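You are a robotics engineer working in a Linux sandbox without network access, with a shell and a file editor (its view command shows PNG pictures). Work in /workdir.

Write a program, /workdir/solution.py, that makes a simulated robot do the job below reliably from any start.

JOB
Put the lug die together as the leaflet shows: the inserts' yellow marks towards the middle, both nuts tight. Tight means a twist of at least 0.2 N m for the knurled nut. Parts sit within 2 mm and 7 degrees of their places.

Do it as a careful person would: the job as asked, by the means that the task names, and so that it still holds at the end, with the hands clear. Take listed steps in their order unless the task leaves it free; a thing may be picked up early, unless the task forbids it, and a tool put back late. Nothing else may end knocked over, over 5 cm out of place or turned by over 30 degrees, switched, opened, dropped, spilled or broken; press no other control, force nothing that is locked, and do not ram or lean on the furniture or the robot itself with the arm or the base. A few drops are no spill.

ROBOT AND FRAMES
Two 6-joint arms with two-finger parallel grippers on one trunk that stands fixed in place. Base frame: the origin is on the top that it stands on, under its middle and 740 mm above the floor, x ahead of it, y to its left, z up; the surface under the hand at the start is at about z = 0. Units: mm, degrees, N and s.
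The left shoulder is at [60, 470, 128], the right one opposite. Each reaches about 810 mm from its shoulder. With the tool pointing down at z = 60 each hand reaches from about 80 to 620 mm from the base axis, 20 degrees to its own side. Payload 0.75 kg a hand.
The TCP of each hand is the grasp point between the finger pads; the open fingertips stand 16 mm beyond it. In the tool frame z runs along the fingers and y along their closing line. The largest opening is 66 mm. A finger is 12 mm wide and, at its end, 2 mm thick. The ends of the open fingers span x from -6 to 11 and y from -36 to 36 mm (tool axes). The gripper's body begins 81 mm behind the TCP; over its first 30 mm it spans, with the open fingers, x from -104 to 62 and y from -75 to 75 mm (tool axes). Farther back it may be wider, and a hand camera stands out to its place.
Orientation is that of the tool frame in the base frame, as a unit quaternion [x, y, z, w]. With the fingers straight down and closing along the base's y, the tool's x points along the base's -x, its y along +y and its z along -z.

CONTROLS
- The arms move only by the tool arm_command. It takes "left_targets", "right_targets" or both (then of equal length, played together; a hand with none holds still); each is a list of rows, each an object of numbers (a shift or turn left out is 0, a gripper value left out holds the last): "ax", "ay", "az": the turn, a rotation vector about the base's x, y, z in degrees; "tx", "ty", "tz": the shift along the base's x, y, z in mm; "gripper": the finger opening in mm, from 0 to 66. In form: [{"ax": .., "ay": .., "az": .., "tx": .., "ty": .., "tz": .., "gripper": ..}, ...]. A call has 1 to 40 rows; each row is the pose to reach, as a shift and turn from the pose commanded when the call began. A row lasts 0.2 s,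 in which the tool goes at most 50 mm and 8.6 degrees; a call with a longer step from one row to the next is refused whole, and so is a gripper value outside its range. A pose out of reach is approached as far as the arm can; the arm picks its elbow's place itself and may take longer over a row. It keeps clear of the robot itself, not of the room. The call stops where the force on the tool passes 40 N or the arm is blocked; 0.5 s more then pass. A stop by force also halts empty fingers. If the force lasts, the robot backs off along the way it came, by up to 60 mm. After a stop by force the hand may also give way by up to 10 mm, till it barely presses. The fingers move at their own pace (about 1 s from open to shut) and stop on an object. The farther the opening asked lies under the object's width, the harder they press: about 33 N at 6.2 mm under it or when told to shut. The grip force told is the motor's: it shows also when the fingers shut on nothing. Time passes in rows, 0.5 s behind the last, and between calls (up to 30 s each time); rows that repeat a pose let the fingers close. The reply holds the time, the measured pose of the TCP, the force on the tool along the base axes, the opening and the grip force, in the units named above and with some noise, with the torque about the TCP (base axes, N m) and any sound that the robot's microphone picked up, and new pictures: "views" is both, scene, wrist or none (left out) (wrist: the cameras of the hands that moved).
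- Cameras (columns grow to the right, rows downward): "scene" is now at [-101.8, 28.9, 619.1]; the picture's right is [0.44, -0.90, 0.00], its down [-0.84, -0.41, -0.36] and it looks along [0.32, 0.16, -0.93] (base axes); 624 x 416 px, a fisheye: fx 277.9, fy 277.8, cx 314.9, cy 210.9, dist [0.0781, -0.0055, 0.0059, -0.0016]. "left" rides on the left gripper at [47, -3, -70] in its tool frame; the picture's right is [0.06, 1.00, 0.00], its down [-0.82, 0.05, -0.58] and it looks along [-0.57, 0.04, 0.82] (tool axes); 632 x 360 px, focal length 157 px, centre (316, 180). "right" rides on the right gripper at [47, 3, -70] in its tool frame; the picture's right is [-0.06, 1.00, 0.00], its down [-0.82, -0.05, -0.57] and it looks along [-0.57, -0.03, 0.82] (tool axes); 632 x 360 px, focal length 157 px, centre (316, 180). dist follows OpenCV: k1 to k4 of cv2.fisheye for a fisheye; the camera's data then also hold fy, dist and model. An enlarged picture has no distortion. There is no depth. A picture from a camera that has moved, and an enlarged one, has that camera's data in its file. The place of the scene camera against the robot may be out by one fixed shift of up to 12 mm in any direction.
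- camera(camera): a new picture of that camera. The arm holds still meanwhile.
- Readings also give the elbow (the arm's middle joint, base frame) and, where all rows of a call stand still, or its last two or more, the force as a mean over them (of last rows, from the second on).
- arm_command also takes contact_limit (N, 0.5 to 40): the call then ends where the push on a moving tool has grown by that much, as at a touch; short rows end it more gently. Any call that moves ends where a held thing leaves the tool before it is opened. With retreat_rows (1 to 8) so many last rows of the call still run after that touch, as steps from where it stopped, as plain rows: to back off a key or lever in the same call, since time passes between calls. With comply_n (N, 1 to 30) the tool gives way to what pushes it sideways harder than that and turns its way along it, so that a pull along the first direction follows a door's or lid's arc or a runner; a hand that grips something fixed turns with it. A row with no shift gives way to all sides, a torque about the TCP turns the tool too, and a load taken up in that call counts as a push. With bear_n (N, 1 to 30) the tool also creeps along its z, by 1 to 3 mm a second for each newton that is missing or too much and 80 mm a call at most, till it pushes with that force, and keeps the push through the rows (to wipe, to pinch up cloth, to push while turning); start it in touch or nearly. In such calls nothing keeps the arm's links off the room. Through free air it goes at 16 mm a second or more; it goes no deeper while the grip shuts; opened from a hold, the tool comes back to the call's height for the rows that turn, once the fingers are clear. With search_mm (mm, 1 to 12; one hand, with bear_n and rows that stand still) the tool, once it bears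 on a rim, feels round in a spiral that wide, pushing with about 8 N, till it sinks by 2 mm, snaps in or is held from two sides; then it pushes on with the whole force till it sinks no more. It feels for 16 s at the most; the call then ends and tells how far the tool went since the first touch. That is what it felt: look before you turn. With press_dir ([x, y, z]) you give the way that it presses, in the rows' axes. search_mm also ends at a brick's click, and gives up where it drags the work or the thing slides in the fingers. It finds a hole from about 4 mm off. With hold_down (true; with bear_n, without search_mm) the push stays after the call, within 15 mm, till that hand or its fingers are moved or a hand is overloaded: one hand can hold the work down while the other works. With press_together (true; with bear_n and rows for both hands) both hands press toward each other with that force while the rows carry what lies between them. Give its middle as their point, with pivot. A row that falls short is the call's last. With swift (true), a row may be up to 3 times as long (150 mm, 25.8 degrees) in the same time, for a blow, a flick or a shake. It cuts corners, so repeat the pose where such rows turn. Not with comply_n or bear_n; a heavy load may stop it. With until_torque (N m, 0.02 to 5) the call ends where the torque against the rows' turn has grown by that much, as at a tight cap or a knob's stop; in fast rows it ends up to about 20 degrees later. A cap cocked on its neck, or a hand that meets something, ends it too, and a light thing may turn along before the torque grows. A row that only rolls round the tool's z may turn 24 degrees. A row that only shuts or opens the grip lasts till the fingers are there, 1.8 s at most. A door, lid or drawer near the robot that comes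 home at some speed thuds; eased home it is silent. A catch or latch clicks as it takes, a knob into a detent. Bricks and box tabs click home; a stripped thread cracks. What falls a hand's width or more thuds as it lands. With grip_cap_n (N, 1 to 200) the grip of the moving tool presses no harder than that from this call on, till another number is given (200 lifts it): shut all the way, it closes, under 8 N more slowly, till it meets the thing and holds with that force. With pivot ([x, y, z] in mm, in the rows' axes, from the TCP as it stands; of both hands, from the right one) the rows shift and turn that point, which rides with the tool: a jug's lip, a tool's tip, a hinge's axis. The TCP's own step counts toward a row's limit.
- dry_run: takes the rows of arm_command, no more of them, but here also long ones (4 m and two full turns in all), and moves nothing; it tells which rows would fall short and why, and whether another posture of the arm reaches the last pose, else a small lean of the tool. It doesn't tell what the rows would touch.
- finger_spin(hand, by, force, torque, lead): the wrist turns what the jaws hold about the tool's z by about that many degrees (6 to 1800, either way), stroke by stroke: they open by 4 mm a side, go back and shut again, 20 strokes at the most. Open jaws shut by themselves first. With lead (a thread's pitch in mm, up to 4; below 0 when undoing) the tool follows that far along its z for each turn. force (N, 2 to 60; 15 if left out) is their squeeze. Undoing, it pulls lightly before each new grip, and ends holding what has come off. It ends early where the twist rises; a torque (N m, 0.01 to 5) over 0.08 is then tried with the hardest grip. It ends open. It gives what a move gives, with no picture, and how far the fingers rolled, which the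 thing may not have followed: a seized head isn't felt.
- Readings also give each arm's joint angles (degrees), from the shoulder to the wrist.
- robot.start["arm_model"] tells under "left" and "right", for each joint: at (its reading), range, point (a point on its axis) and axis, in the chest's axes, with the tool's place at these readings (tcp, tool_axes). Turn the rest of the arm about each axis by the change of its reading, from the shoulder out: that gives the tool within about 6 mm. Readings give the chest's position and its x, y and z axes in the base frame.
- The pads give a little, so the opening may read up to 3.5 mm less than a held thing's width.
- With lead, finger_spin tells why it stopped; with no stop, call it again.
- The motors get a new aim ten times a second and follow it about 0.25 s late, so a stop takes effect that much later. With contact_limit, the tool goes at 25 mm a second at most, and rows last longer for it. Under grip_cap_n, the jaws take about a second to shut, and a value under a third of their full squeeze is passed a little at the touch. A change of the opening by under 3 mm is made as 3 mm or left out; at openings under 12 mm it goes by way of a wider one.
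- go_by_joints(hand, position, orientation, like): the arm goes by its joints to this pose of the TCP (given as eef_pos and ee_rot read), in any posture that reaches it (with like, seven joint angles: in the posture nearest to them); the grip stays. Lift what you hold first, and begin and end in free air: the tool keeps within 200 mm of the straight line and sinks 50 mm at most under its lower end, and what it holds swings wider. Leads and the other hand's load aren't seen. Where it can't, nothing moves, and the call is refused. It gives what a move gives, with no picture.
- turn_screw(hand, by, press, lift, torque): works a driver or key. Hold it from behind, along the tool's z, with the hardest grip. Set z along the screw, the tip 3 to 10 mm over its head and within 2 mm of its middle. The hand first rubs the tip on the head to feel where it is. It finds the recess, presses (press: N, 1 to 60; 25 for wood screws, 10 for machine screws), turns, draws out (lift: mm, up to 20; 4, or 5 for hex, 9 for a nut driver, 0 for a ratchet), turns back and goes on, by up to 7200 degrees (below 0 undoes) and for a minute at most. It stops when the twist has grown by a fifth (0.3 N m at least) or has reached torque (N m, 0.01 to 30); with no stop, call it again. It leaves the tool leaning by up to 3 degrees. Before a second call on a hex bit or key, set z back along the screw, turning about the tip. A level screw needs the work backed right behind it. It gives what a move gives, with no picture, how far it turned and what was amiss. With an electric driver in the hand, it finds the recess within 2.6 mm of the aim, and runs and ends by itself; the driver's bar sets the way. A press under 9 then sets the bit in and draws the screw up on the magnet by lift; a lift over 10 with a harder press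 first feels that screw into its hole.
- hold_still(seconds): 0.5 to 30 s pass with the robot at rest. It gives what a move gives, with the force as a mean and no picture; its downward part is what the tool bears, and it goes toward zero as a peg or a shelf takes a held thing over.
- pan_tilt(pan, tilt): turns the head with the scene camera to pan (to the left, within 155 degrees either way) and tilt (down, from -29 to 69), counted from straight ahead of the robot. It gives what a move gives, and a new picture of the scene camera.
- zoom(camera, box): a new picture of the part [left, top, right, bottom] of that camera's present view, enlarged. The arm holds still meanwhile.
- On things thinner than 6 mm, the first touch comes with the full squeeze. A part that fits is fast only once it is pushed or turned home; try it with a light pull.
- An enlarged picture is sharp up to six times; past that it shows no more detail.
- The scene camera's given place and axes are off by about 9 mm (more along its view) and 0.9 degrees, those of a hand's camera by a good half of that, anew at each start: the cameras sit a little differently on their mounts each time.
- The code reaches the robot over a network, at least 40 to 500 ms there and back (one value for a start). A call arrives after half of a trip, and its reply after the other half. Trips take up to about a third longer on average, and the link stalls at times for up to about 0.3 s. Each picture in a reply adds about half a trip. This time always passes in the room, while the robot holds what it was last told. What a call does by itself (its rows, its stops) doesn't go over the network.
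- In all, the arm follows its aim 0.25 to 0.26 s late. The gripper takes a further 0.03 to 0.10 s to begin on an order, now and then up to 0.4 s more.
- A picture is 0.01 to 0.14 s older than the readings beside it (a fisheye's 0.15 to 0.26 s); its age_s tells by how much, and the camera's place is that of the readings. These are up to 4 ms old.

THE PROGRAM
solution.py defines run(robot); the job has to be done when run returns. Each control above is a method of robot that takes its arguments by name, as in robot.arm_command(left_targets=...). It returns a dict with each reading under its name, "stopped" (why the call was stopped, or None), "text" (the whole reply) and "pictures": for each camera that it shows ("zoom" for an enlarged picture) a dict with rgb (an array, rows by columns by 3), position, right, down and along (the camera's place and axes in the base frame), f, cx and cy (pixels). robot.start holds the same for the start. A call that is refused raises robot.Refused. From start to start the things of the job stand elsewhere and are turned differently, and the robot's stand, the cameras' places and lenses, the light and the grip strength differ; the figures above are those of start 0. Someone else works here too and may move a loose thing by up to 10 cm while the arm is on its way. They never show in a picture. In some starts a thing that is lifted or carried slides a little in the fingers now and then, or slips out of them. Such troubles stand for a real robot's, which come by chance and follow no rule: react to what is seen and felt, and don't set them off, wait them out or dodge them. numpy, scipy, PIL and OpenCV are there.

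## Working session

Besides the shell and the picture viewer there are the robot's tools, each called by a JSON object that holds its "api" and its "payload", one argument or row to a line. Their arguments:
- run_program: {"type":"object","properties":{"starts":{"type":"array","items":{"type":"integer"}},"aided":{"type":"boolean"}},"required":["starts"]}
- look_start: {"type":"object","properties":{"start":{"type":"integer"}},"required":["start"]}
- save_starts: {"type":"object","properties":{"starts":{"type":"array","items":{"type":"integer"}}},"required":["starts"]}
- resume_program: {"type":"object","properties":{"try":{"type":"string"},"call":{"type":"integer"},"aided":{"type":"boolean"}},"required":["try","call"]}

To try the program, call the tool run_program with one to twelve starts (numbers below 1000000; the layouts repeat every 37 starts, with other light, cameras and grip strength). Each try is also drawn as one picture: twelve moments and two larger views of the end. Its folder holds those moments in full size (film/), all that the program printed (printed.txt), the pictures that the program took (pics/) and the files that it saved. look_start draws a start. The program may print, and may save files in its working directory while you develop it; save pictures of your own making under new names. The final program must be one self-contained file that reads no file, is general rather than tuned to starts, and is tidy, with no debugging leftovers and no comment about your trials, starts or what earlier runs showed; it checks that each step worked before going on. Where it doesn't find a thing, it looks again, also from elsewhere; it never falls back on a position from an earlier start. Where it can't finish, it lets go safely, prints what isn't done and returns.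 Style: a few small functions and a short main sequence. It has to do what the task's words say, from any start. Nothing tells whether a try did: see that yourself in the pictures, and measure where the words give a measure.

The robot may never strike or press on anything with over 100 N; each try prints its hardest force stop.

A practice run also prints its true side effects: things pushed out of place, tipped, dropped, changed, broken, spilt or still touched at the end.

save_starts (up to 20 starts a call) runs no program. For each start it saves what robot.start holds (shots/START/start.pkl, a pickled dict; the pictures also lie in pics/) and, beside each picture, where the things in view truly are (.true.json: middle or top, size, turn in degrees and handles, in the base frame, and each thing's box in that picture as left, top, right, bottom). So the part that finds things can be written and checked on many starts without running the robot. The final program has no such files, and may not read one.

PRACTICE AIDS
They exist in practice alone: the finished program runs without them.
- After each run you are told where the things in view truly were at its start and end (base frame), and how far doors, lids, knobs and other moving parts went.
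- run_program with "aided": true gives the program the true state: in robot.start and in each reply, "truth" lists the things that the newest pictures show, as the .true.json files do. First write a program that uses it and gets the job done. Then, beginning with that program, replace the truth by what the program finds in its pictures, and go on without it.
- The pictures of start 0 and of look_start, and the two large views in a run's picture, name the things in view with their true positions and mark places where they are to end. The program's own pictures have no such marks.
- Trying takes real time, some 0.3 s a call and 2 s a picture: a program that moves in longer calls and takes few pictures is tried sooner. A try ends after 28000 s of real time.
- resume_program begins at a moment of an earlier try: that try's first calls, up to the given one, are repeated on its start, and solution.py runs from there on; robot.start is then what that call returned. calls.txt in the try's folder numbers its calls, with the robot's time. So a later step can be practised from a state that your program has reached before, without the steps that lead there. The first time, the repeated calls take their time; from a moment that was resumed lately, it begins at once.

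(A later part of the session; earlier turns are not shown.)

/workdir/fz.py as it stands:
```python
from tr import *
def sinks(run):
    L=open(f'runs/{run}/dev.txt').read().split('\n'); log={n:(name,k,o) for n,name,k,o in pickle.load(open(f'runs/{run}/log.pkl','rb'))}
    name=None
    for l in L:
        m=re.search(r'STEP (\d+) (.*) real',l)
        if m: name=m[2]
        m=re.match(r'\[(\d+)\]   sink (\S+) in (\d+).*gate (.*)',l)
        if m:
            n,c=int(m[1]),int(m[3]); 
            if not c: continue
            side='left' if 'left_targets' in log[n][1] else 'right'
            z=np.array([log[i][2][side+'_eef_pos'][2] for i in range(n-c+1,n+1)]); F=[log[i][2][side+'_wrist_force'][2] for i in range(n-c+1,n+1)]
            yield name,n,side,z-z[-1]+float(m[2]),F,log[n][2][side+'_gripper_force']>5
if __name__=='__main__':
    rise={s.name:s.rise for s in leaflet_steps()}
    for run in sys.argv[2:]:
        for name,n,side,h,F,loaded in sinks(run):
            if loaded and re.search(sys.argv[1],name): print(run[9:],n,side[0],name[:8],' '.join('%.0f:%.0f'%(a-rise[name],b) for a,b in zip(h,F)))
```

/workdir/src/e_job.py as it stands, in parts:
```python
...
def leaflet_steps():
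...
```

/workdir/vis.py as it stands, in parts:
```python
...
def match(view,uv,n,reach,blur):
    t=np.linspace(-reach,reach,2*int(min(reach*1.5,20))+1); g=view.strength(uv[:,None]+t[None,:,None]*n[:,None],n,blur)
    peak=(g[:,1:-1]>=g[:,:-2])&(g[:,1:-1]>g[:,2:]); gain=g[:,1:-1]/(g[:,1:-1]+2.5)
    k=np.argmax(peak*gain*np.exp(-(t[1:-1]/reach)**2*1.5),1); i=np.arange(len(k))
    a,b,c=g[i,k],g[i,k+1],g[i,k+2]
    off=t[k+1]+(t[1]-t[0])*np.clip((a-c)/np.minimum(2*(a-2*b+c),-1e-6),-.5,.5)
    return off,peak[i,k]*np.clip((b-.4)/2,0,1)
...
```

View /workdir/v/a.png

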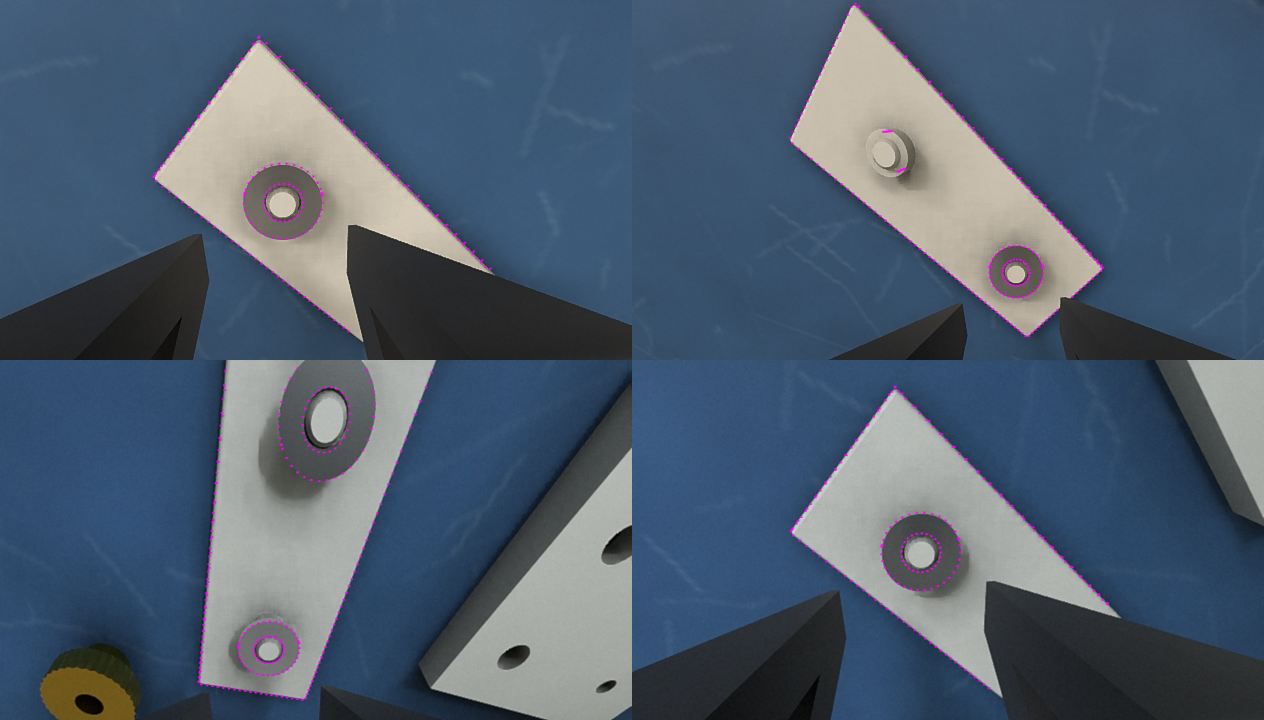

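```bash
cd /workdir && cat > wg.py <<'E'
from fz import *
rise={s.name:s.rise for s in leaflet_steps()}
import collections
D=collections.defaultdict(list)
for run in sys.argv[1:]:
    S={n:(name,h,F,ld) for name,n,side,h,F,ld in sinks(run)}; cur=None
    for l in open(f'runs/{run}/dev.txt'):
        m=re.match(r'\[(\d+)\]   sink',l)
        if m and int(m[1]) in S and S[int(m[1])][3]:
            name,h,F,_=S[int(m[1])]; cur=['%s:%s %.0f F%+.0f'%(run.split('start')[1],m[1],h[-1]-rise[name],F[-1]-max(F[:3])),name,0]
        m=re.match(r'\[(\d+)\]   wiggle (\S+) (\w+)',l)
        if m:
            if m[3]=='True': D[cur[1]].append(cur[0]+' ok'+m[2])
            elif m[2]=='3.5': D[cur[1]].append(cur[0]+' NO')
for k,v in D.items(): print(k,'|',' | '.join(v if k!='washer' else v[-3:]))
E
python3 wg.py 028_start{0,2,5,8,9,19}; grep -E "^\[(2[2-6][0-9])\]" runs/028_start0/dev.txt | cut -c1-170
```

```text
ejector plate | 0:244 -1 F+1 ok1.5 | 0:246 -3 F+0 ok1.5 | 0:248 -6 F+0 NO
holder plate | 0:587 -3 F+3 ok1.5 | 0:594 -19 F+18 NO | 8:654 -19 F+18 NO | 8:680 -18 F+4 NO | 8:700 1 F+6 NO | 8:718 1 F-1 NO | 8:748 -20 F+20 NO | 9:627 -24 F+18 ok3.5
runner block | 0:658 2 F-1 ok1.5 | 0:663 -1 F-1 ok1.5 | 2:609 1 F-1 ok1.5 | 2:611 -3 F+0 ok1.5 | 8:838 -3 F-1 ok1.5 | 9:664 2 F-0 ok1.5
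insert | 0:702 0 F+3 NO | 0:722 -0 F+3 NO | 2:643 3 F-1 NO | 8:870 1 F-1 ok1.5
core pin | 0:855 -3 F+12 NO | 0:879 -5 F+11 NO | 0:900 -5 F+13 NO | 0:923 -5 F+15 NO | 0:944 4 F+15 ok2.5 | 0:950 1 F-1 ok3.5 | 0:991 1 F+12 NO | 0:1012 4 F+11 ok3.5 | 2:785 0 F+0 ok1.5 | 2:789 -3 F+0 ok1.5 | 2:822 1 F+1 NO | 8:995 2 F+10 NO | 8:1013 2 F-1 NO | 8:1033 0 F+8 ok1.5
washer | 0:1570 -1 F+3 NO | 8:1100 -2 F-2 NO | 8:1121 -3 F-0 ok1.5
rail | 2:204 -4 F+1 ok1.5 | 2:206 -6 F+0 ok1.5 | 2:208 -9 F+0 ok1.5 | 5:187 -20 F+9 NO | 5:204 2 F+1 NO | 5:224 0 F-4 NO | 5:243 -1 F-1 ok1.5 | 5:245 -4 F+0 ok1.5 | 5:247 -8 F+0 ok1.5 | 5:249 -12 F+0 ok1.5 | 5:270 -1 F-4 ok2.5 | 5:273 -4 F+0 ok2.5 | 5:276 -7 F+0 ok1.5 | 5:278 -10 F+0 ok1.5 | 5:313 1 F-0 NO | 9:133 -21 F+15 ok3.5 | 9:137 -32 F+0 ok3.5 | 9:141 -37 F+0 ok3.5 | 9:145 -40 F+0 NO | 9:171 -21 F+15 ok2.5 | 9:226 -20 F+9 NO | 9:249 0 F-3 ok1.5 | 9:251 -2 F+0 ok1.5 | 9:253 -6 F+0 ok1.5 | 9:255 -11 F+0 ok1.5 | 9:272 3 F-2 NO | 19:134 -0 F+2 ok1.5 | 19:141 -20 F+10 NO | 19:260 -21 F+22 NO
spring | 2:455 -2 F-2 ok1.5 | 5:620 3 F+8 NO | 5:640 3 F+8 NO | 8:605 -2 F+1 ok1.5 | 19:547 -3 F+2 ok3.5
ejector pin | 8:376 0 F+7 NO | 8:396 0 F+6 NO | 8:415 0 F+11 NO | 8:436 0 F+9 NO | 8:456 -0 F+10 ok2.5 | 9:391 -1 F-1 ok1.5
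sprue cone | 8:960 1 F+7 ok1.5 | 9:787 1 F-3 NO
nut | 8:1193 -0 F-1 NO | 9:1033 -0 F+7 ok1.5 | 9:1035 -3 F+0 ok1.5 | 19:1115 -5 F+13 ok2.5
[222]   sink -0.12 in 7 [ 0.18  0.15 -0.12 -0.77 -0.32  0.19] F [1.1, -1.2, 3.4] gate 
[223]   grip 0 -> 49.5
[224] PUT ejector plate [ 0.  0. 17.] turn 180
[228]   hold 67 met 0.88 best 0.93  [ 0.36  0.02 -0.77  0.08 -0.35 -0.25] gap 49.5
[229]   fit 68 locate met 0.83 n 315 f 282 [-0.8   0.79 -0.65 -0.24 -0.17  0.06]
[244]   sink 33.23 in 14 [ 0.6  -0.09 33.23  0.39  0.03  0.07] F [6.2, -16.9, -0.4] gate 0.6@1.4 0.7@1.6 0.6@1.9 0.7@1.5 0.5@-0.3 0.6@-0.2 0.7@-0.7 0.7@-0.8 0.6@-0.8
[245]   wiggle 1.5 True [-0.18  0.79 30.33  0.39  0.03  0.05] F [3.4, -12.5, -4.7]
[246]   sink 30.62 in 1 [-0.14  0.67 30.62  0.32 -0.06 -0.04] F [0.8, -5.4, -3.3] gate 
[247]   wiggle 1.5 True [ 0.16  1.05 27.72  0.32 -0.06 -0.06] F [-1.3, 5.7, -8.0]
[248]   sink 27.99 in 1 [ 0.25  0.5  27.99  0.16 -0.08  0.03] F [1.7, -5.8, -3.6] gate 
[249]   wiggle 1.5 False [-0.05  0.5  26.49  0.16 -0.08  0.03] F [1.7, -5.7, -4.0]
[250]   wiggle 2.5 False [ 0.05  0.8  26.59  0.16 -0.08  0.02] F [-0.6, 3.0, -5.8]
[251]   wiggle 3.5 False [ 0.36  1.03 24.85  0.   -0.1  -0.08] F [-1.1, 9.0, -8.3]
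[256]   hold 69 met 0.13 best 0.95 SLID [  3.64  -0.12  -0.14   0.07 -19.38   0.31] gap 49.5
[257]   fit 70 locate met 0.90 n 311 f 359 [ 1.39 -0.53 -0.56 -0.48 -0.18 -0.11]
[257] TROUBLE fill Trouble a pose is out of reach
[257] RECOVER
[258]   grip 0 -> 49.5
```

```bash
cd /workdir && for r in 024_start{0,1,2,3,5,6,7,8,9,10,12,19}; do awk -v r=$r '/STEP/{s=$4" "$5} /PUT /{p=1} /  sink/{last=$3} /  feel/{print r, s, $0}' runs/$r/dev.txt; done | grep -E "rail|holder|ejector plate" | cut -c5-150 | head -40; grep -n "def feel" -A14 src_024/d_arm.py
```

```text
start0 1 rail [167]   feel 13.99 [ 0.18  0.94 13.99  2.07 -0.48  0.14] 353.9  it sank and bears again, or is held from two sides; the com [': [0.1
start0 9 holder [456]   feel 20.63 [-0.52  0.91 20.63  1.34 -1.67 -0.4 ] 921.5  ['ch: [-1.2, 0.2, 0.0]']
start0 9 holder [472]   feel 26.65 [ 0.19  0.41 26.65  0.52 -0.24  0.43] 963.6  it sank and bears again, or is held from two sides; the com [': [-
start0 9 holder [477]   feel 18.85 [-0.7  -0.22 18.85 -0.33 -0.81 -0.05] 986.8  ['ch: [-1.2, 0.2, 0.2]']
start0 9 holder [497]   feel 18.52 [-0.07 -0.22 18.52  0.57 -0.27  0.72] 1034.9  [': [-0.2, -0.3, -0.3]']
start0 9 holder [513]   feel 20.01 [-1.38  0.17 20.01 -1.06 -1.39  0.17] 1076.9  ['ch: [-1.4, 0.7, 1.0]']
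start0 9 holder [551]   feel 18.77 [-0.44  0.24 18.77  1.52 -0.69 -0.22] 1152.2  ['uch: [0.0, 0.4, 0.2]']
start0 9 holder [572]   feel 19.65 [-1.05  0.98 19.65  1.17 -1.09  0.09] 1201.4  ['ch: [-0.6, 0.9, 0.7]']
start0 9 holder [591]   feel 19.00 [-0.44  0.1  19.    3.44 -0.69  1.17] 1242.5  it sank and bears again, or is held from two sides; the com [': [
start0 9 holder [594]   feel 21.54 [ 0.34  2.03 21.54  1.5   0.35 -0.59] 1262.6  ['uch: [0.3, 1.3, 2.8]']
start0 9 holder [610]   feel 28.50 [-0.87  0.15 28.5   1.92  0.57 -0.24] 1294.0  it sank and bears again, or is held from two sides; the com [': [
start0 9 holder [615]   feel 19.60 [-1.17  2.21 19.6  -0.76 -0.37 -0.5 ] 1317.2  ['ch: [-0.6, 2.6, 0.5]']
start0 9 holder [650]   feel 21.35 [ 0.54 -1.05 21.35  3.89 -1.31 -0.17] 1380.5  it sank and bears again, or is held from two sides; the com [' [-
start0 9 holder [653]   feel 17.74 [ 1.21 -0.14 17.74 -1.23 -1.54 -0.64] 1400.7  ['h: [0.4, -0.4, -1.1]']
start0 9 holder [670]   feel 19.31 [ 0.59 -1.08 19.31  1.59 -0.78 -0.09] 1440.8  it sank and bears again, or is held from two sides; the com [' [-
start0 9 holder [674]   feel 16.72 [-0.25  0.67 16.72  0.48  0.39  0.36] 1462.6  [': [-0.7, -0.2, -0.2]']
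start0 9 holder [689]   feel 24.45 [ 0.4  -0.31 24.45  0.99 -1.38 -0.78] 1499.0  it sank and bears again, or is held from two sides; the com [' [-
start0 9 holder [694]   feel 16.10 [ 0.55  0.34 16.1   0.74 -2.   -1.88] 1522.1  [': [-0.8, -0.2, -0.4]']
start0 9 holder [711]   feel 20.20 [ 0.64 -0.97 20.2   2.05 -0.64 -0.41] 1556.0  it sank and bears again, or is held from two sides; the com [' [-
start1 0 rail [134]   feel 0.11 [-0.24  0.29  0.11  2.18  0.22  0.15] 268.1 it sank and bears again, or is held from two sides; the comm [': [0.4,
start1 1 rail [169]   feel 1.16 [ 0.22 -0.92  1.16 -0.46  0.21 -0.29] 328.8 it sank and bears again, or is held from two sides; the comm [' [-0.1,
start2 0 rail [129]   feel 8.45 [-0.02 -1.26  8.45 -2.16 -0.74  0.2 ] 233.7  [' [-1.0, -0.2, -40.1]']
start2 1 rail [168]   feel 0.70 [-0.01 -0.51  0.7   0.33  1.05  0.07] 294.8 it sank and bears again, or is held from two sides; the comm ['h: [0.2
start3 1 rail [184]   feel 41.14 [-0.21  1.72 41.14  1.06 -1.09 -0.78] 355.3  it sank and bears again, or is held from two sides; the com ['h: [-0
start3 9 holder [467]   feel 18.72 [-0.37  1.01 18.72  1.95 -0.36  0.45] 901.0  [': [-0.9, -0.4, -0.7]']
start3 9 holder [484]   feel 17.56 [-0.64  0.74 17.56  1.94 -0.25 -0.2 ] 940.6  [': [-0.1, -0.3, -0.8]']
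start3 9 holder [505]   feel 18.66 [-0.6   0.62 18.66 -0.89 -0.79 -0.1 ] 985.5  ['ch: [-0.1, 0.1, 0.7]']
start3 9 holder [525]   feel 18.08 [-0.66  1.   18.08 -1.51 -0.4   0.01] 1029.6  ['h: [-0.1, 1.0, -0.3]']
start5 0 rail [125]   feel 42.82 [ 0.23 -1.05 42.82 -2.56 -2.27  0.69] 265.4 it sank and bears again, or is held from two sides; the comm [': [-2.
start5 1 rail [170]   feel 0.12 [-0.15 -0.48  0.12 -2.47 -0.7   0.48] 344.3 it sank and bears again, or is held from two sides; the comm [': [-0.2
start6 0 rail [149]   feel 5.85 [-0.16 -0.83  5.85 -1.67 -0.69  0.36] 296.9  [': [-0.6, 0.6, -42.4]']
start7 0 rail [163]   feel 29.89 [ 1.35  0.27 29.89 -1.18  0.21 -0.07] 312.8  it sank and bears again, or is held from two sides; the com ['h: [0.
start7 1 rail [208]   feel 12.50 [ 0.97 -0.3  12.5  -1.11 -0.31 -0.53] 392.5 it sank and bears again, or is held from two sides; the comm [': [0.0
start7 1 rail [212]   feel -0.41 [ 0.01 -0.57 -0.41 -1.72 -0.29 -0.34] 404.4 it sank and bears again, or is held from two sides; the comm ['ch: [0
start8 0 rail [124]   feel 62.04 [ 0.14 -4.87 62.04 -0.69 -0.05 -0.08] 255.1 it sank and bears again, or is held from two sides; the comm [': [-0.
start8 0 rail [127]   feel 12.11 [ 0.29  3.96 12.11 -0.96 -0.12  0.09] 271.4  ['h: [0.2, 4.3, -49.8]']
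start8 9 holder [538]   feel 12.10 [ 0.25  0.3  12.1   2.5   0.54  0.17] 995.4  it sank and bears again, or is held from two sides; the com [' [-0
start8 9 holder [541]   feel 10.10 [-0.18  0.33 10.1   0.52  0.51 -0.43] 1014.9  ['h: [-0.2, 0.1, -0.6]']
start9 0 rail [154]   feel 2.90 [-0.08 -1.36  2.9  -1.68 -0.69  0.02] 289.7  [': [-0.8, 0.3, -45.5]']
start9 1 rail [183]   feel 2.19 [-0.2  -1.09  2.19  0.89  0.47  0.6 ] 351.1 it sank and bears again, or is held from two sides; the comm [': [0.5,
```

```bash
cd /workdir && python3 fz.py 'holder|rail' 028_start{0,8,9,19} | awk 'NF>9' | cut -c1-200 | head -30; awk '/STEP 9 /,/STEP 10 /' runs/028_start8/dev.txt | grep -E "sink|wiggle|hold" | cut -c1-140 | head -30
```

```text
0 150 l rail 11:0 7:1 4:0 4:0 3:0 1:2 -0:1 -2:2 -2:3 -3:0 -6:2 -9:1 -11:2 -15:2 -18:1 -22:2 -26:2 -30:2 -34:2 -37:1 -42:1 -46:2 -49:2 -52:2 -56:2 -59:2 -64:2 -68:2 -69:11 -69:10
0 204 r rail 16:1 11:2 5:1 3:2 1:1 0:2 -1:1 -1:2 -3:1 -7:2 -12:-2 -15:2 -19:1 -22:2 -26:2 -30:2 -33:3 -38:2 -41:2 -45:2 -49:3 -53:2 -57:3 -61:1 -65:1 -68:10 -69:14
0 587 r holder p 17:-2 10:-2 2:-6 1:-5 0:-7 -1:-8 -1:-7 -2:-6 -3:1
0 594 r holder p -7:-1 -11:1 -14:1 -18:0 -19:13 -19:19
0 623 r holder p 18:-3 12:-3 6:-2 2:-4 1:-2 1:-2 -1:-2 -2:-3 -3:-2 -6:-2 -10:-2 -14:-2 -18:-2 -22:-1 -26:-3 -30:-2 -32:-2 -34:9 -35:16
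8 151 l rail 12:-0 11:1 4:0 4:1 2:1 2:1 1:2 0:1 -1:-0 -2:2 -5:0 -9:2 -13:2 -17:0 -20:1 -24:2 -27:2 -32:2 -37:2 -41:2 -45:2 -49:2 -53:0 -58:1 -61:1 -64:2 -68:2 -68:14
8 205 l rail 15:1 9:1 5:2 4:2 1:1 1:2 0:1 -0:1 -2:1 -5:1 -11:2 -14:2 -17:3 -21:2 -23:0 -29:-0 -33:1 -37:2 -39:2 -42:2 -46:2 -50:1 -54:2 -58:2 -60:3 -63:3 -67:2 -68:9
8 654 r holder p 14:-4 11:-4 9:-3 7:-3 5:-3 4:-2 3:-2 2:-6 1:-6 1:-3 -1:-3 -1:-3 -2:-2 -3:-1 -5:-1 -9:-1 -14:-2 -18:-2 -19:10 -19:15
8 680 r holder p 4:-4 0:-6 -1:-5 -1:-5 -1:-6 -1:-4 -2:-5 -3:-4 -5:-4 -7:-3 -9:-3 -11:-2 -13:-3 -16:-2 -18:-2 -18:0
8 700 r holder p 7:-5 6:-4 5:-4 3:-2 1:1 1:-1 1:-0 1:-1 1:1 1:3
8 718 r holder p 6:-5 3:-6 2:-5 1:-5 0:-5 0:-6 1:-7 1:-6
8 748 r holder p 6:-4 5:-4 4:-4 2:-4 2:-4 1:-4 0:-5 -1:-3 -1:-3 -1:-4 -2:-3 -3:-4 -5:-3 -7:-3 -9:-2 -12:-1 -14:-1 -17:-1 -20:9 -20:16
8 802 r holder p 7:-5 5:-4 4:-4 3:-5 3:-4 2:-3 2:-2 1:-4 -0:-3 -1:-3 -2:-2 -2:-4 -2:-2 -3:-3 -4:-1 -6:-1 -10:-2 -14:-1 -19:-0 -23:-1 -26:-0 -31:-0 -33:2 -34:7
9 133 l rail 11:-0 7:1 6:2 3:1 2:1 2:1 1:1 1:1 1:1 -0:2 -1:2 -2:2 -6:2 -9:2 -14:1 -18:-1 -21:7 -21:17
9 171 l rail 19:1 12:1 6:-1 4:1 4:1 1:1 0:2 -1:2 -2:2 -3:1 -6:3 -11:2 -15:1 -19:2 -21:14 -21:16
9 185 l rail -31:2 -34:2 -37:2 -41:2 -46:2 -49:3 -52:3 -57:2 -61:2 -64:2 -68:8 -68:17
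9 226 l rail 10:-0 8:2 5:1 4:1 1:0 1:-0 1:0 -0:1 -1:1 -3:1 -6:1 -9:2 -13:2 -14:2 -17:2 -20:6 -20:10
9 249 l rail 11:0 7:-0 5:-3 5:-4 5:-1 5:0 3:1 2:0 -0:3 -0:1 -0:-5 0:-5 0:-3
9 272 l rail 17:1 7:-0 7:-1 4:0 3:1 3:-2 3:-3 3:-1 3:-1
9 311 l rail 20:2 12:1 7:1 5:0 5:1 2:2 2:1 1:1 -2:1 -5:1 -8:2 -11:2 -15:1 -20:8 -23:4 -27:2 -31:2 -34:3 -38:2 -41:2 -45:1 -48:2 -52:3 -56:2 -60:3 -63:2 -67:3 -68:9 -68:11
9 627 r holder p 19:-2 12:-2 7:-2 4:-2 3:-3 -0:1 -1:2 -1:5 -1:-0 -2:-3 -3:-2 -6:-2 -11:-2 -14:-3 -18:-2 -21:5 -23:2 -24:10 -24:16
19 134 r rail 16:0 10:1 6:2 3:2 1:2 0:1 -0:5 -0:6 -0:3 -0:4
19 141 r rail -7:2 -12:1 -15:2 -18:2 -20:8 -20:12
19 181 r rail 15:2 9:2 5:2 3:2 1:2 1:2 0:1 -0:3 -0:2 -1:4 -2:2 -6:2 -9:2 -14:2 -18:2 -22:1 -26:3 -30:3 -34:2 -37:2 -39:3 -43:4 -45:3 -50:4 -55:4 -59:4 -62:4 -66:5 -68:14 -69:22
19 219 l rail -29:0 -37:-0 -42:2 -49:1 -57:1 -60:-0 -63:-0 -65:1 -66:-0 -66:-1 -67:-1 -68:-1 -72:1 -72:10
19 260 r rail 11:0 7:1 4:1 2:0 1:1 1:2 -1:2 -3:2 -6:1 -10:2 -14:2 -18:2 -21:14 -21:24
19 297 r rail 12:0 8:1 4:1 1:-0 1:-0 -0:1 -0:1 -2:1 -3:2 -6:1 -10:1 -14:1 -18:2 -21:13 -26:1 -30:1 -35:2 -39:2 -42:3 -46:2 -50:2 -54:3 -58:2 -62:2 -64:2 -68:3 -69:24
19 652 r holder p 11:-4 6:-3 5:-2 4:-3 2:-3 2:-2 1:-2 1:-2 -0:-2 -1:-3 -2:-2 -3:-3 -6:-2 -9:-1 -14:-1 -19:-2 -22:-2 -26:-2 -31:-0 -34:2 -35:12 -35:24
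[611] ===== STEP 9 holder plate real 1085 robot 1043 sim 974.3
[611] PICK right holder plate [267.6  -42.27  85.09] lean 0 q [ 65.  30.  87.   2.  59. -22.] st 478
[626]   sink -0.39 in 7 [-1.49 -1.31 -0.39  0.25 -0.07  0.12] F [-2.0, -5.6, 2.0] gate 
[628] PUT holder plate [ 0.  0. 51.] turn 0
[632]   hold 168 met 0.82 best 0.88  [-0.33  0.   -0.09  0.02 -0.42 -0.01] gap 53.8
[654]   sink 15.79 in 20 [ 0.59  0.52 15.79  0.9  -0.43  0.37] F [2.1, 3.6, 15.0] gate 0.9@1.6 1.2@1.3 1.2@1.2 1.2@-0.7 1.2@-1.0 1.1@-1.6
[655]   wiggle 1.5 False [ 0.59  0.68 15.78  1.4  -0.54  0.39] F [2.4, 1.0, 10.3]
[656]   wiggle 2.5 False [ 0.51  0.66 15.76  1.38 -0.37  0.23] F [2.8, -4.7, 9.0]
[657]   wiggle 3.5 False [ 0.48  0.72 15.67  1.29 -0.3   0.23] F [2.1, -1.2, 10.1]
[662]   hold 170 met 0.85 best 0.92  [-0.18 -0.   -0.03  0.02  1.41  0.2 ] gap 53.8
[680]   sink 16.67 in 16 [ 1.13  0.6  16.67  1.13 -0.61  0.05] F [3.7, 1.1, 0.1] gate 0.3@0.8 0.5@-0.1 0.6@-0.3 0.8@-0.8 0.8@-0.8 0.9@-1.6
[681]   wiggle 1.5 False [ 0.89  0.66 15.38  1.03 -0.53  0.22] F [2.8, -3.1, 0.6]
[682]   wiggle 2.5 False [ 0.74  0.77 15.45  1.1  -0.43  0.23] F [3.1, 3.0, 1.5]
[683]   wiggle 3.5 False [ 0.83  0.86 15.39  1.36 -0.49  0.16] F [3.6, 3.7, 2.6]
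[688]   hold 172 met 0.79 best 0.89  [-0.33 -0.03 -0.5  -0.02  5.92  0.02] gap 53.8
[700]   sink 35.64 in 10 [ 0.25  0.17 35.64 -0.04  0.02 -0.29] F [0.8, 7.6, 2.6] gate 0.4@0.7 0.4@0.7 0.4@0.7 0.2@0.8 0.2@0.7 0.3@0.6
[701]   wiggle 1.5 False [ 0.22  0.29 35.64  0.35  0.17 -0.26] F [1.5, 7.6, -2.2]
[702]   wiggle 2.5 False [ 0.79  0.09 35.53  0.35  0.17 -0.01] F [0.5, 4.7, -4.9]
[703]   wiggle 3.5 False [ 0.76 -0.45 35.05  0.26  0.25 -0.17] F [1.3, 2.7, -4.6]
[708]   hold 174 met 0.81 best 0.89  [-0.19 -0.   -0.13  0.01  2.05 -0.04] gap 53.8
[718]   sink 35.70 in 8 [-0.4   0.22 35.7  -0.23 -0.37  0.25] F [0.7, 2.9, -5.9] gate 1.0@0.7 0.9@0.6 0.8@0.6 0.4@0.6 0.5@0.7
[719]   wiggle 1.5 False [ 1.   -0.1  34.93 -0.32 -0.45  0.32] F [0.0, 1.5, -7.0]
[720]   wiggle 2.5 False [ 0.68  0.13 34.87 -0.17 -0.25  0.27] F [0.0, 2.7, -5.8]
[721]   wiggle 3.5 False [ 1.12  1.33 36.97  0.13 -0.04  0.28] F [0.3, 5.3, -4.6]
[726]   hold 176 met 0.80 best 0.88  [-0.04 -0.02 -0.01 -0.01  0.25 -0.03] gap 53.8
[748]   sink 15.28 in 20 [ 0.76  0.7  15.28  1.33 -0.19 -0.08] F [2.0, -0.1, 15.9] gate 0.1@2.1 0.3@1.0 0.2@0.8 0.2@-0.2 0.2@-0.4 0.3@-0.5 0
[749]   wiggle 1.5 False [ 0.84  0.8  15.23  1.59 -0.24  0.01] F [3.0, -8.3, 9.7]
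[750]   wiggle 2.5 False [ 0.8   0.86 15.29  1.74 -0.22  0.02] F [2.6, -5.3, 7.7]
[751]   wiggle 3.5 False [ 0.75  0.91 15.18  1.34 -0.19  0.01] F [3.2, -2.7, 8.6]
[752] TROUBLE fill Trouble the holder plate does not go in
```

```bash
cd /workdir && ls && wc -l src/*.py && cat src/a_geometry.py src/b_parts.py
```

```text
__pycache__
an1.py
an2.py
an3.py
an4.py
an5.py
an6.py
an7.py
baseT.pkl
bias.py
cal.pkl
dev.py
ed.py
ep.py
fr.py
fz.py
geo.py
hl.py
hp.py
hp2.py
hs.py
hz.py
id1.py
id2.py
kin.py
m1.py
m2.py
m3.py
m4.py
m5.py
m6.py
m7.py
mk.sh
mm.py
mont.py
o1.pkl
o1.py
o2.py
o3.py
o4.py
o5.py
o_a.txt
o_b.txt
off.py
pics
pl1.py
plot.py
runs
s1.py
s2.py
s3.py
s4.py
s5.py
shots
sl.py
solution.py
src
src_023
src_024
src_028
start0
t1.py
t2.py
t3.py
t4.py
tr.py
v
vis.py
w1.py
w2.py
w3.py
wg.py
x1.py
x2.py
x3.py
x4.py
x5.py
  188 src/a_geometry.py
   94 src/b_parts.py
  257 src/c_vision.py
  252 src/d_arm.py
  444 src/e_job.py
  124 src/z_dev.py
 1359 total
"""Puts the lug die together in the leaflet's order.

The head camera maps the table, each arm is calibrated by looking at a large part, and every
pick and placement is aimed by fitting edge models of the parts to the hand camera's pictures.
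Units are mm and degrees; a pose is a 4 x 4 matrix, and a part's frame lies in its underside.
"""
from dataclasses import dataclass
from itertools import groupby, product

import cv2
import numpy as np
from numpy.linalg import inv, norm
from scipy.optimize import least_squares
from scipy.spatial.transform import Rotation


class Trouble(Exception):
    """A step did not go as intended."""


# ---------------------------------------------------------------- poses

def frame(position=(0, 0, 0), turn=(0, 0, 0)):
    pose = np.eye(4)
    pose[:3, :3] = cv2.Rodrigues(np.radians(np.array(turn, float)))[0]
    pose[:3, 3] = position
    return pose


def at(x=0, y=0, z=0, yaw=0):
    return frame((x, y, z), (0, 0, yaw))


def twist(six):
    return frame(six[:3], six[3:])


def untwist(pose):
    return np.r_[pose[:3, 3], np.degrees(cv2.Rodrigues(pose[:3, :3].copy())[0].ravel())]


def apply(pose, points):
    return np.asarray(points, float) @ pose[:3, :3].T + pose[:3, 3]


def between(start, end):
    """Shift and turn from one pose to another, in the outer frame's axes."""
    return np.r_[end[:3, 3] - start[:3, 3], untwist(end @ inv(start))[3:]]


def shifted(pose, six):
    out = frame(turn=six[3:]) @ pose
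    out[:3, 3] = pose[:3, 3] + six[:3]
    return out


def raised(pose, height):
    return at(z=height) @ pose


def beyond(vector, zone):
    """What is left of the vector outside a zone round nought."""
    return vector * max(0, 1 - zone / (norm(vector) + 1e-9))


def level(pose, z=0):
    return at(pose[0, 3], pose[1, 3], z, np.degrees(np.arctan2(pose[1, 0], pose[0, 0])))


DOWN = frame(turn=(0, 180, 0))


# ---------------------------------------------------------------- shapes

def line(a, b, step=2.0):
    """Edge samples as rows of point and direction."""
    a, b = np.array(a, float), np.array(b, float)
    n = max(2, round(norm(b - a) / step))
    return np.c_[a + np.outer((np.arange(n) + .5) / n, b - a), np.tile((b - a) / norm(b - a), (n, 1))]


def ring(x, y, z, r):
    a = np.linspace(0, 2 * np.pi, int(16 + 2 * r), endpoint=False)
    return np.c_[x + r * np.cos(a), y + r * np.sin(a), z + 0 * a, -np.sin(a), np.cos(a), 0 * a]


def corners(z, length, width, x=0, y=0):
    return [(x + i * length / 2, y + j * width / 2, z) for i, j in ((1, 1), (-1, 1), (-1, -1), (1, -1))]


def loop(points, step=2.0):
    return np.vstack([line(points[i - 1], point, step) for i, point in enumerate(points)])


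def cuboid(length, width, height):
    low, high = corners(0, length, width), corners(height, length, width)
    return np.vstack([loop(low, 4), loop(high), *map(line, low, high)])


def block(x0, x1, y0, y1, z0, z1):
    """A convex solid: planes whose rows times (x, y, z, 1) are all negative inside."""
    return np.c_[np.r_[np.eye(3), -np.eye(3)], [-x1, -y1, -z1, x0, y0, z0]]


def slab(length, width, height):
    return block(-length / 2, length / 2, -width / 2, width / 2, 0, height)


class Shape:
    """Edges, convex solids, and upright rods given as (x, y, z0, z1, r0, r1)."""

    def __init__(self, edges=(), solids=(), rods=()):
        self.edges = np.vstack([np.zeros((0, 6)), *edges])
        self.solids, self.rods = list(solids), list(rods)

    def __add__(self, other):
        return Shape([self.edges, other.edges], self.solids + other.solids, self.rods + other.rods)

    def moved(self, pose):
        edges = np.c_[apply(pose, self.edges[:, :3]), self.edges[:, 3:] @ pose[:3, :3].T]
        rods = [(*apply(pose, (x, y, z0)), apply(pose, (x, y, z1))[2], r0, r1)
                for x, y, z0, z1, r0, r1 in self.rods]
        return Shape([edges], [planes @ inv(pose) for planes in self.solids], rods)

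    def points(self):
        """Points all over the edges and rods."""
        rings = [ring(x, y, z0 + t * (z1 - z0), r0 + t * (r1 - r0))[::2] for x, y, z0, z1, r0, r1 in self.rods
                 for t in np.linspace(0, 1, int((z1 - z0) / 8) + 2)]
        return np.vstack([self.edges, *rings])[:, :3]

    def outline(self, eye):
        """The edges, and the rods' flanks as seen from the eye."""
        out = [self.edges]
        for x, y, z0, z1, r0, r1 in self.rods:
            cos = (r0 + (r1 - r0) * (eye[2] - z0) / (z1 - z0)) / (np.hypot(eye[0] - x, eye[1] - y) + 1e-6)
            for side in (1, -1) if abs(cos) < .97 else ():
                a = np.arctan2(eye[1] - y, eye[0] - x) + side * np.arccos(cos)
                out.append(line((x + r0 * np.cos(a), y + r0 * np.sin(a), z0),
                                (x + r1 * np.cos(a), y + r1 * np.sin(a), z1), 1.5))
        return np.vstack(out)

    def hides(self, points, eye, slack=.2):
        rays = eye - points + 1e-7
        hidden = np.zeros(len(points), bool)
        for planes in self.solids:
            rate = rays @ planes[:, :3].T
            t = -(points @ planes[:, :3].T + planes[:, 3] + slack) / rate
            hidden |= np.where(rate < 0, t, 0).max(1) < np.where(rate > 0, t, 1).min(1)
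        for x, y, z0, z1, r0, r1 in self.rods:
            a, b = (z0 + slack - points[:, 2]) / rays[:, 2], (z1 - slack - points[:, 2]) / rays[:, 2]
            first, last = np.maximum(np.minimum(a, b), 0), np.minimum(np.maximum(a, b), 1)
            off = points[:, :2] - (x, y)
            t = np.clip(-(off * rays[:, :2]).sum(1) / (rays[:, :2] ** 2).sum(1), first, last)
            radius = r0 + (r1 - r0) * (points[:, 2] + t * rays[:, 2] - z0) / (z1 - z0) - slack
            hidden |= (first < last) & (norm(off + t[:, None] * rays[:, :2], axis=1) < radius)
        return hidden

    def distance(self, points):
        """About how near the points come to the solids; negative inside."""
        return min((points @ planes[:, :3].T + planes[:, 3]).max(1).min(initial=99) for planes in self.solids)


def plate(length, width, height, *edges, rods=()):
    return Shape([cuboid(length, width, height), *edges], [slab(length, width, height)], rods)


def turned(*steps, rings=()):
    """A round part from (z0, z1, r0, r1) sections and (z, r) rims."""
    return Shape([ring(0, 0, z, r) for z, r in rings], rods=[(0, 0, *step) for step in steps])


TIP, PAD = 15.5, 3.0  # the fingertips' z and the pads' middle x, in the tool frame


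def fingers(gap, margin=0.0):
    solids = []
    for s in (1, -1):
        planes = np.array([(0, -s, 0, gap / 2), (0, s, .43, -gap / 2 - 1.5 - .43 * TIP), (0, s, 0, -gap / 2 - 25),
                           (1, 0, .2, -8.5 - .2 * TIP), (-1, 0, .36, -2.5 - .36 * TIP), (0, 0, 1, -TIP), (0, 0, -1, -85)])
        solids.append(planes / norm(planes[:, :3], axis=1, keepdims=True) - (0, 0, 0, margin))
    return Shape(solids=solids)


PALM = Shape(solids=[block(-36, 34, -60, 60, -85, -48), block(-28, 28, -75, 75, -112, -80),
                     block(28, 62, -14, 14, -100, -66), block(-104, -28, -32, 32, -150, -103),
                     block(-36, 36, -36, 36, -240, -110)])


# ---------------------------------------------------------------- the parts

BOTH = (1, -1)
PIN_PLACES = [(26.5 * i, 13 * j) for i, j in product(BOTH, BOTH)]
BASE_TOP, POCKET = 17.0, 7.0
GREY, DARK, BRASS, BLUE = (.33, 1.1), (.2, .75), (1.3, 9), (-9, -.18)
ROUND, HALF_TURN, ONE_WAY = range(0, 360, 15), (0, 180), (0,)


@dataclass
class Kind:
    shape: Shape
    turns: tuple          # turns about z that leave it the same
    face: tuple = None    # length, width and height of the face by which it is found on the mat
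    tone: tuple = None    # that face's range of log red/blue, counted from the mat's
    count: int = 1
    width: float = 0      # between the fingers
    tips: float = 0       # height of the fingertips over its underside when held


def base_shape():
    uprights = [(s * x, s * y, top, r, tip) for s in BOTH for x, y, top, r, tip in
                ((63, 0, 86, 3.95, 3.1), (40.5, 0, 51, 2.9, 2.2), (63, 18, 25.5, 2.4, 1.45))]
    return plate(180, 85, BASE_TOP, *[ring(x, y, top, tip) for x, y, top, _, tip in uprights],
                 rods=[(x, y, BASE_TOP, top - 1.2, r, r) for x, y, top, r, _ in uprights])


def holder_shape():
    edges = [cuboid(150, 54, 14), loop(corners(14, 86, 43)), *[ring(63 * s, 0, 14, 4.4) for s in BOTH],
             *[ring(x, y, POCKET, 2.7) for x, y in PIN_PLACES]]
    return Shape(edges, [slab(150, 54, POCKET), block(43, 75, -27, 27, 0, 14), block(-75, -43, -27, 27, 0, 14),
                         block(-75, 75, 21.5, 27, 0, 14), block(-75, 75, -27, -21.5, 0, 14)])


def insert_shape():
    edges = [cuboid(32, 41, 16), ring(0, 13, 16, 2.6), ring(0, -13, 13, 2.6), ring(0, 4.4, 13, 2.85),
             loop(corners(16, 12, 29.6, 0, -3.8)), loop(corners(16, 6.2, 12.4, 11.8, 9.3), 1)]
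    return Shape(edges, [slab(32, 41, 13), block(6, 16, -20.5, 20.5, 0, 16), block(-16, -6, -20.5, 20.5, 0, 16)])


KINDS = {
    'die base': Kind(base_shape(), HALF_TURN, (180, 85, BASE_TOP), GREY),
    'pin stand': Kind(plate(135, 75, 14, *[ring(-49.5 + 33 * i, 20, 14, 4.6) for i in range(4)],
                            *[ring(-49.5 + 33 * i, -20, 14, 2.9) for i in range(2)], ring(35, -20, 14, 4.5)),
                      ONE_WAY, (135, 75, 14), GREY),
    'holder plate': Kind(holder_shape(), HALF_TURN, (150, 54, 14), GREY, 1, 54, 2),
    'ejector plate': Kind(plate(100, 50, 10, *[ring(40.5 * s, 0, 10, 3.3) for s in BOTH],
                                *[ring(x, y, 10, 4.4) for x, y in PIN_PLACES]),
                          HALF_TURN, (100, 50, 10), BRASS, 1, 50, 1.5),
    'washer rest': Kind(plate(100, 40, 4, rods=[(25 * s, 0, 4, 14, 5, 5) for s in BOTH]),
                        HALF_TURN, (100, 40, 4), GREY),
    'insert': Kind(insert_shape(), ONE_WAY, (32, 41, 16), (.33, 9), 2, 41, 9),
    'rail': Kind(plate(22, 56, 34, ring(0, 0, 34, 4.4), *[ring(0, 18 * s, 34, 2.9) for s in BOTH]),
                 HALF_TURN, (22, 56, 34), DARK, 2, 56, 16),
    'runner block': Kind(plate(20, 41, 16, ring(0, 0, 16, 4.4)), HALF_TURN, (20, 41, 16), BRASS, 1, 41, 9),
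    'nut': Kind(turned((0, 12, 8, 8), (12, 22, 13.6, 13.6), rings=[(22, 13.85), (22, 4.3), (12, 13.85)]),
                ROUND, (27, 27, 22), BRASS, 2, 27, 11),
    'spring': Kind(turned((1, 22, 5.9, 5.9), rings=[(22, 6), (22, 3.6), (1, 6)]), ROUND, (12, 12, 20), BLUE, 2, 12, 14.5),
    'sprue cone': Kind(turned(rings=[(30, 2)]), ROUND, (4, 4, 30), (.3, 1.1), 1, 12, 11),
    'ejector pin': Kind(turned((0, 3, 4, 4), (3, 50, 2, 2), rings=[(3, 4), (0, 4), (51, 1.35)]), ROUND, width=4, tips=24),
    'core pin': Kind(turned((1, 23, 2.5, 2.5), rings=[(24, 1.9), (.8, 2.5)]), ROUND, width=5, tips=15),
    'washer': Kind(turned((0, 2, 8.5, 8.5), rings=[(2, 8.5), (2, 4.3)]), ROUND, width=17, tips=-4),
}
STOCK = {
    'pin stand': [('ejector pin', at(-49.5 + 33 * i, 20, 6)) for i in range(4)]
    + [('core pin', at(-49.5 + 33 * i, -20, 5)) for i in range(2)],
    'washer rest': [('washer', at(25 * s, 0, 14)) for s in BOTH],
}
LEAFLET = Shape([line((.51 * z, -210, z), (.51 * z, 210, z), 8) for z in range(0, 266, 12)])
LEAFLET_RIM = Shape([loop([(0, -210, 0), (0, 210, 0), (135, 210, 265), (135, -210, 265)], 4)])
POLE_FOOT = Shape([ring(6, 0, 4, 53.5)])
POLE = POLE_FOOT + Shape([ring(6, 0, 45, 50), *[ring(6 - .2 * z, 0, z, 28) for z in range(50, 400, 12)]])
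ARM_FOOT = Shape([ring(0, 0, 0, 112), ring(0, 0, 20, 112), *[ring(0, 0, z, 80)[::3] for z in range(30, 190, 15)]])
WALL = Shape([line((0, -600, z), (0, 600, z), 20) for z in range(60, 330, 20)])
LEFT_WALL, BEHIND_LEAFLET = 572, 195  # the bench stands in a corner
ROBOT = [POLE, *[ARM_FOOT.moved(at(60, 470 * s)) for s in BOTH]]


class Thing:
    """A part on the mat, or in a host, in whose frame its place is then given."""

    def __init__(self, name, place, host=None):
        self.name, self.kind, self.place, self.host = name, KINDS[name], place, host
        self.guests = [Thing(guest, pose, self) for guest, pose in STOCK.get(name, ())]

    @property
    def pose(self):
        return self.host.pose @ self.place if self.host else self.place

    @property
    def shape(self):
        return sum((guest.kind.shape.moved(guest.place) for guest in self.guests), self.kind.shape)
```

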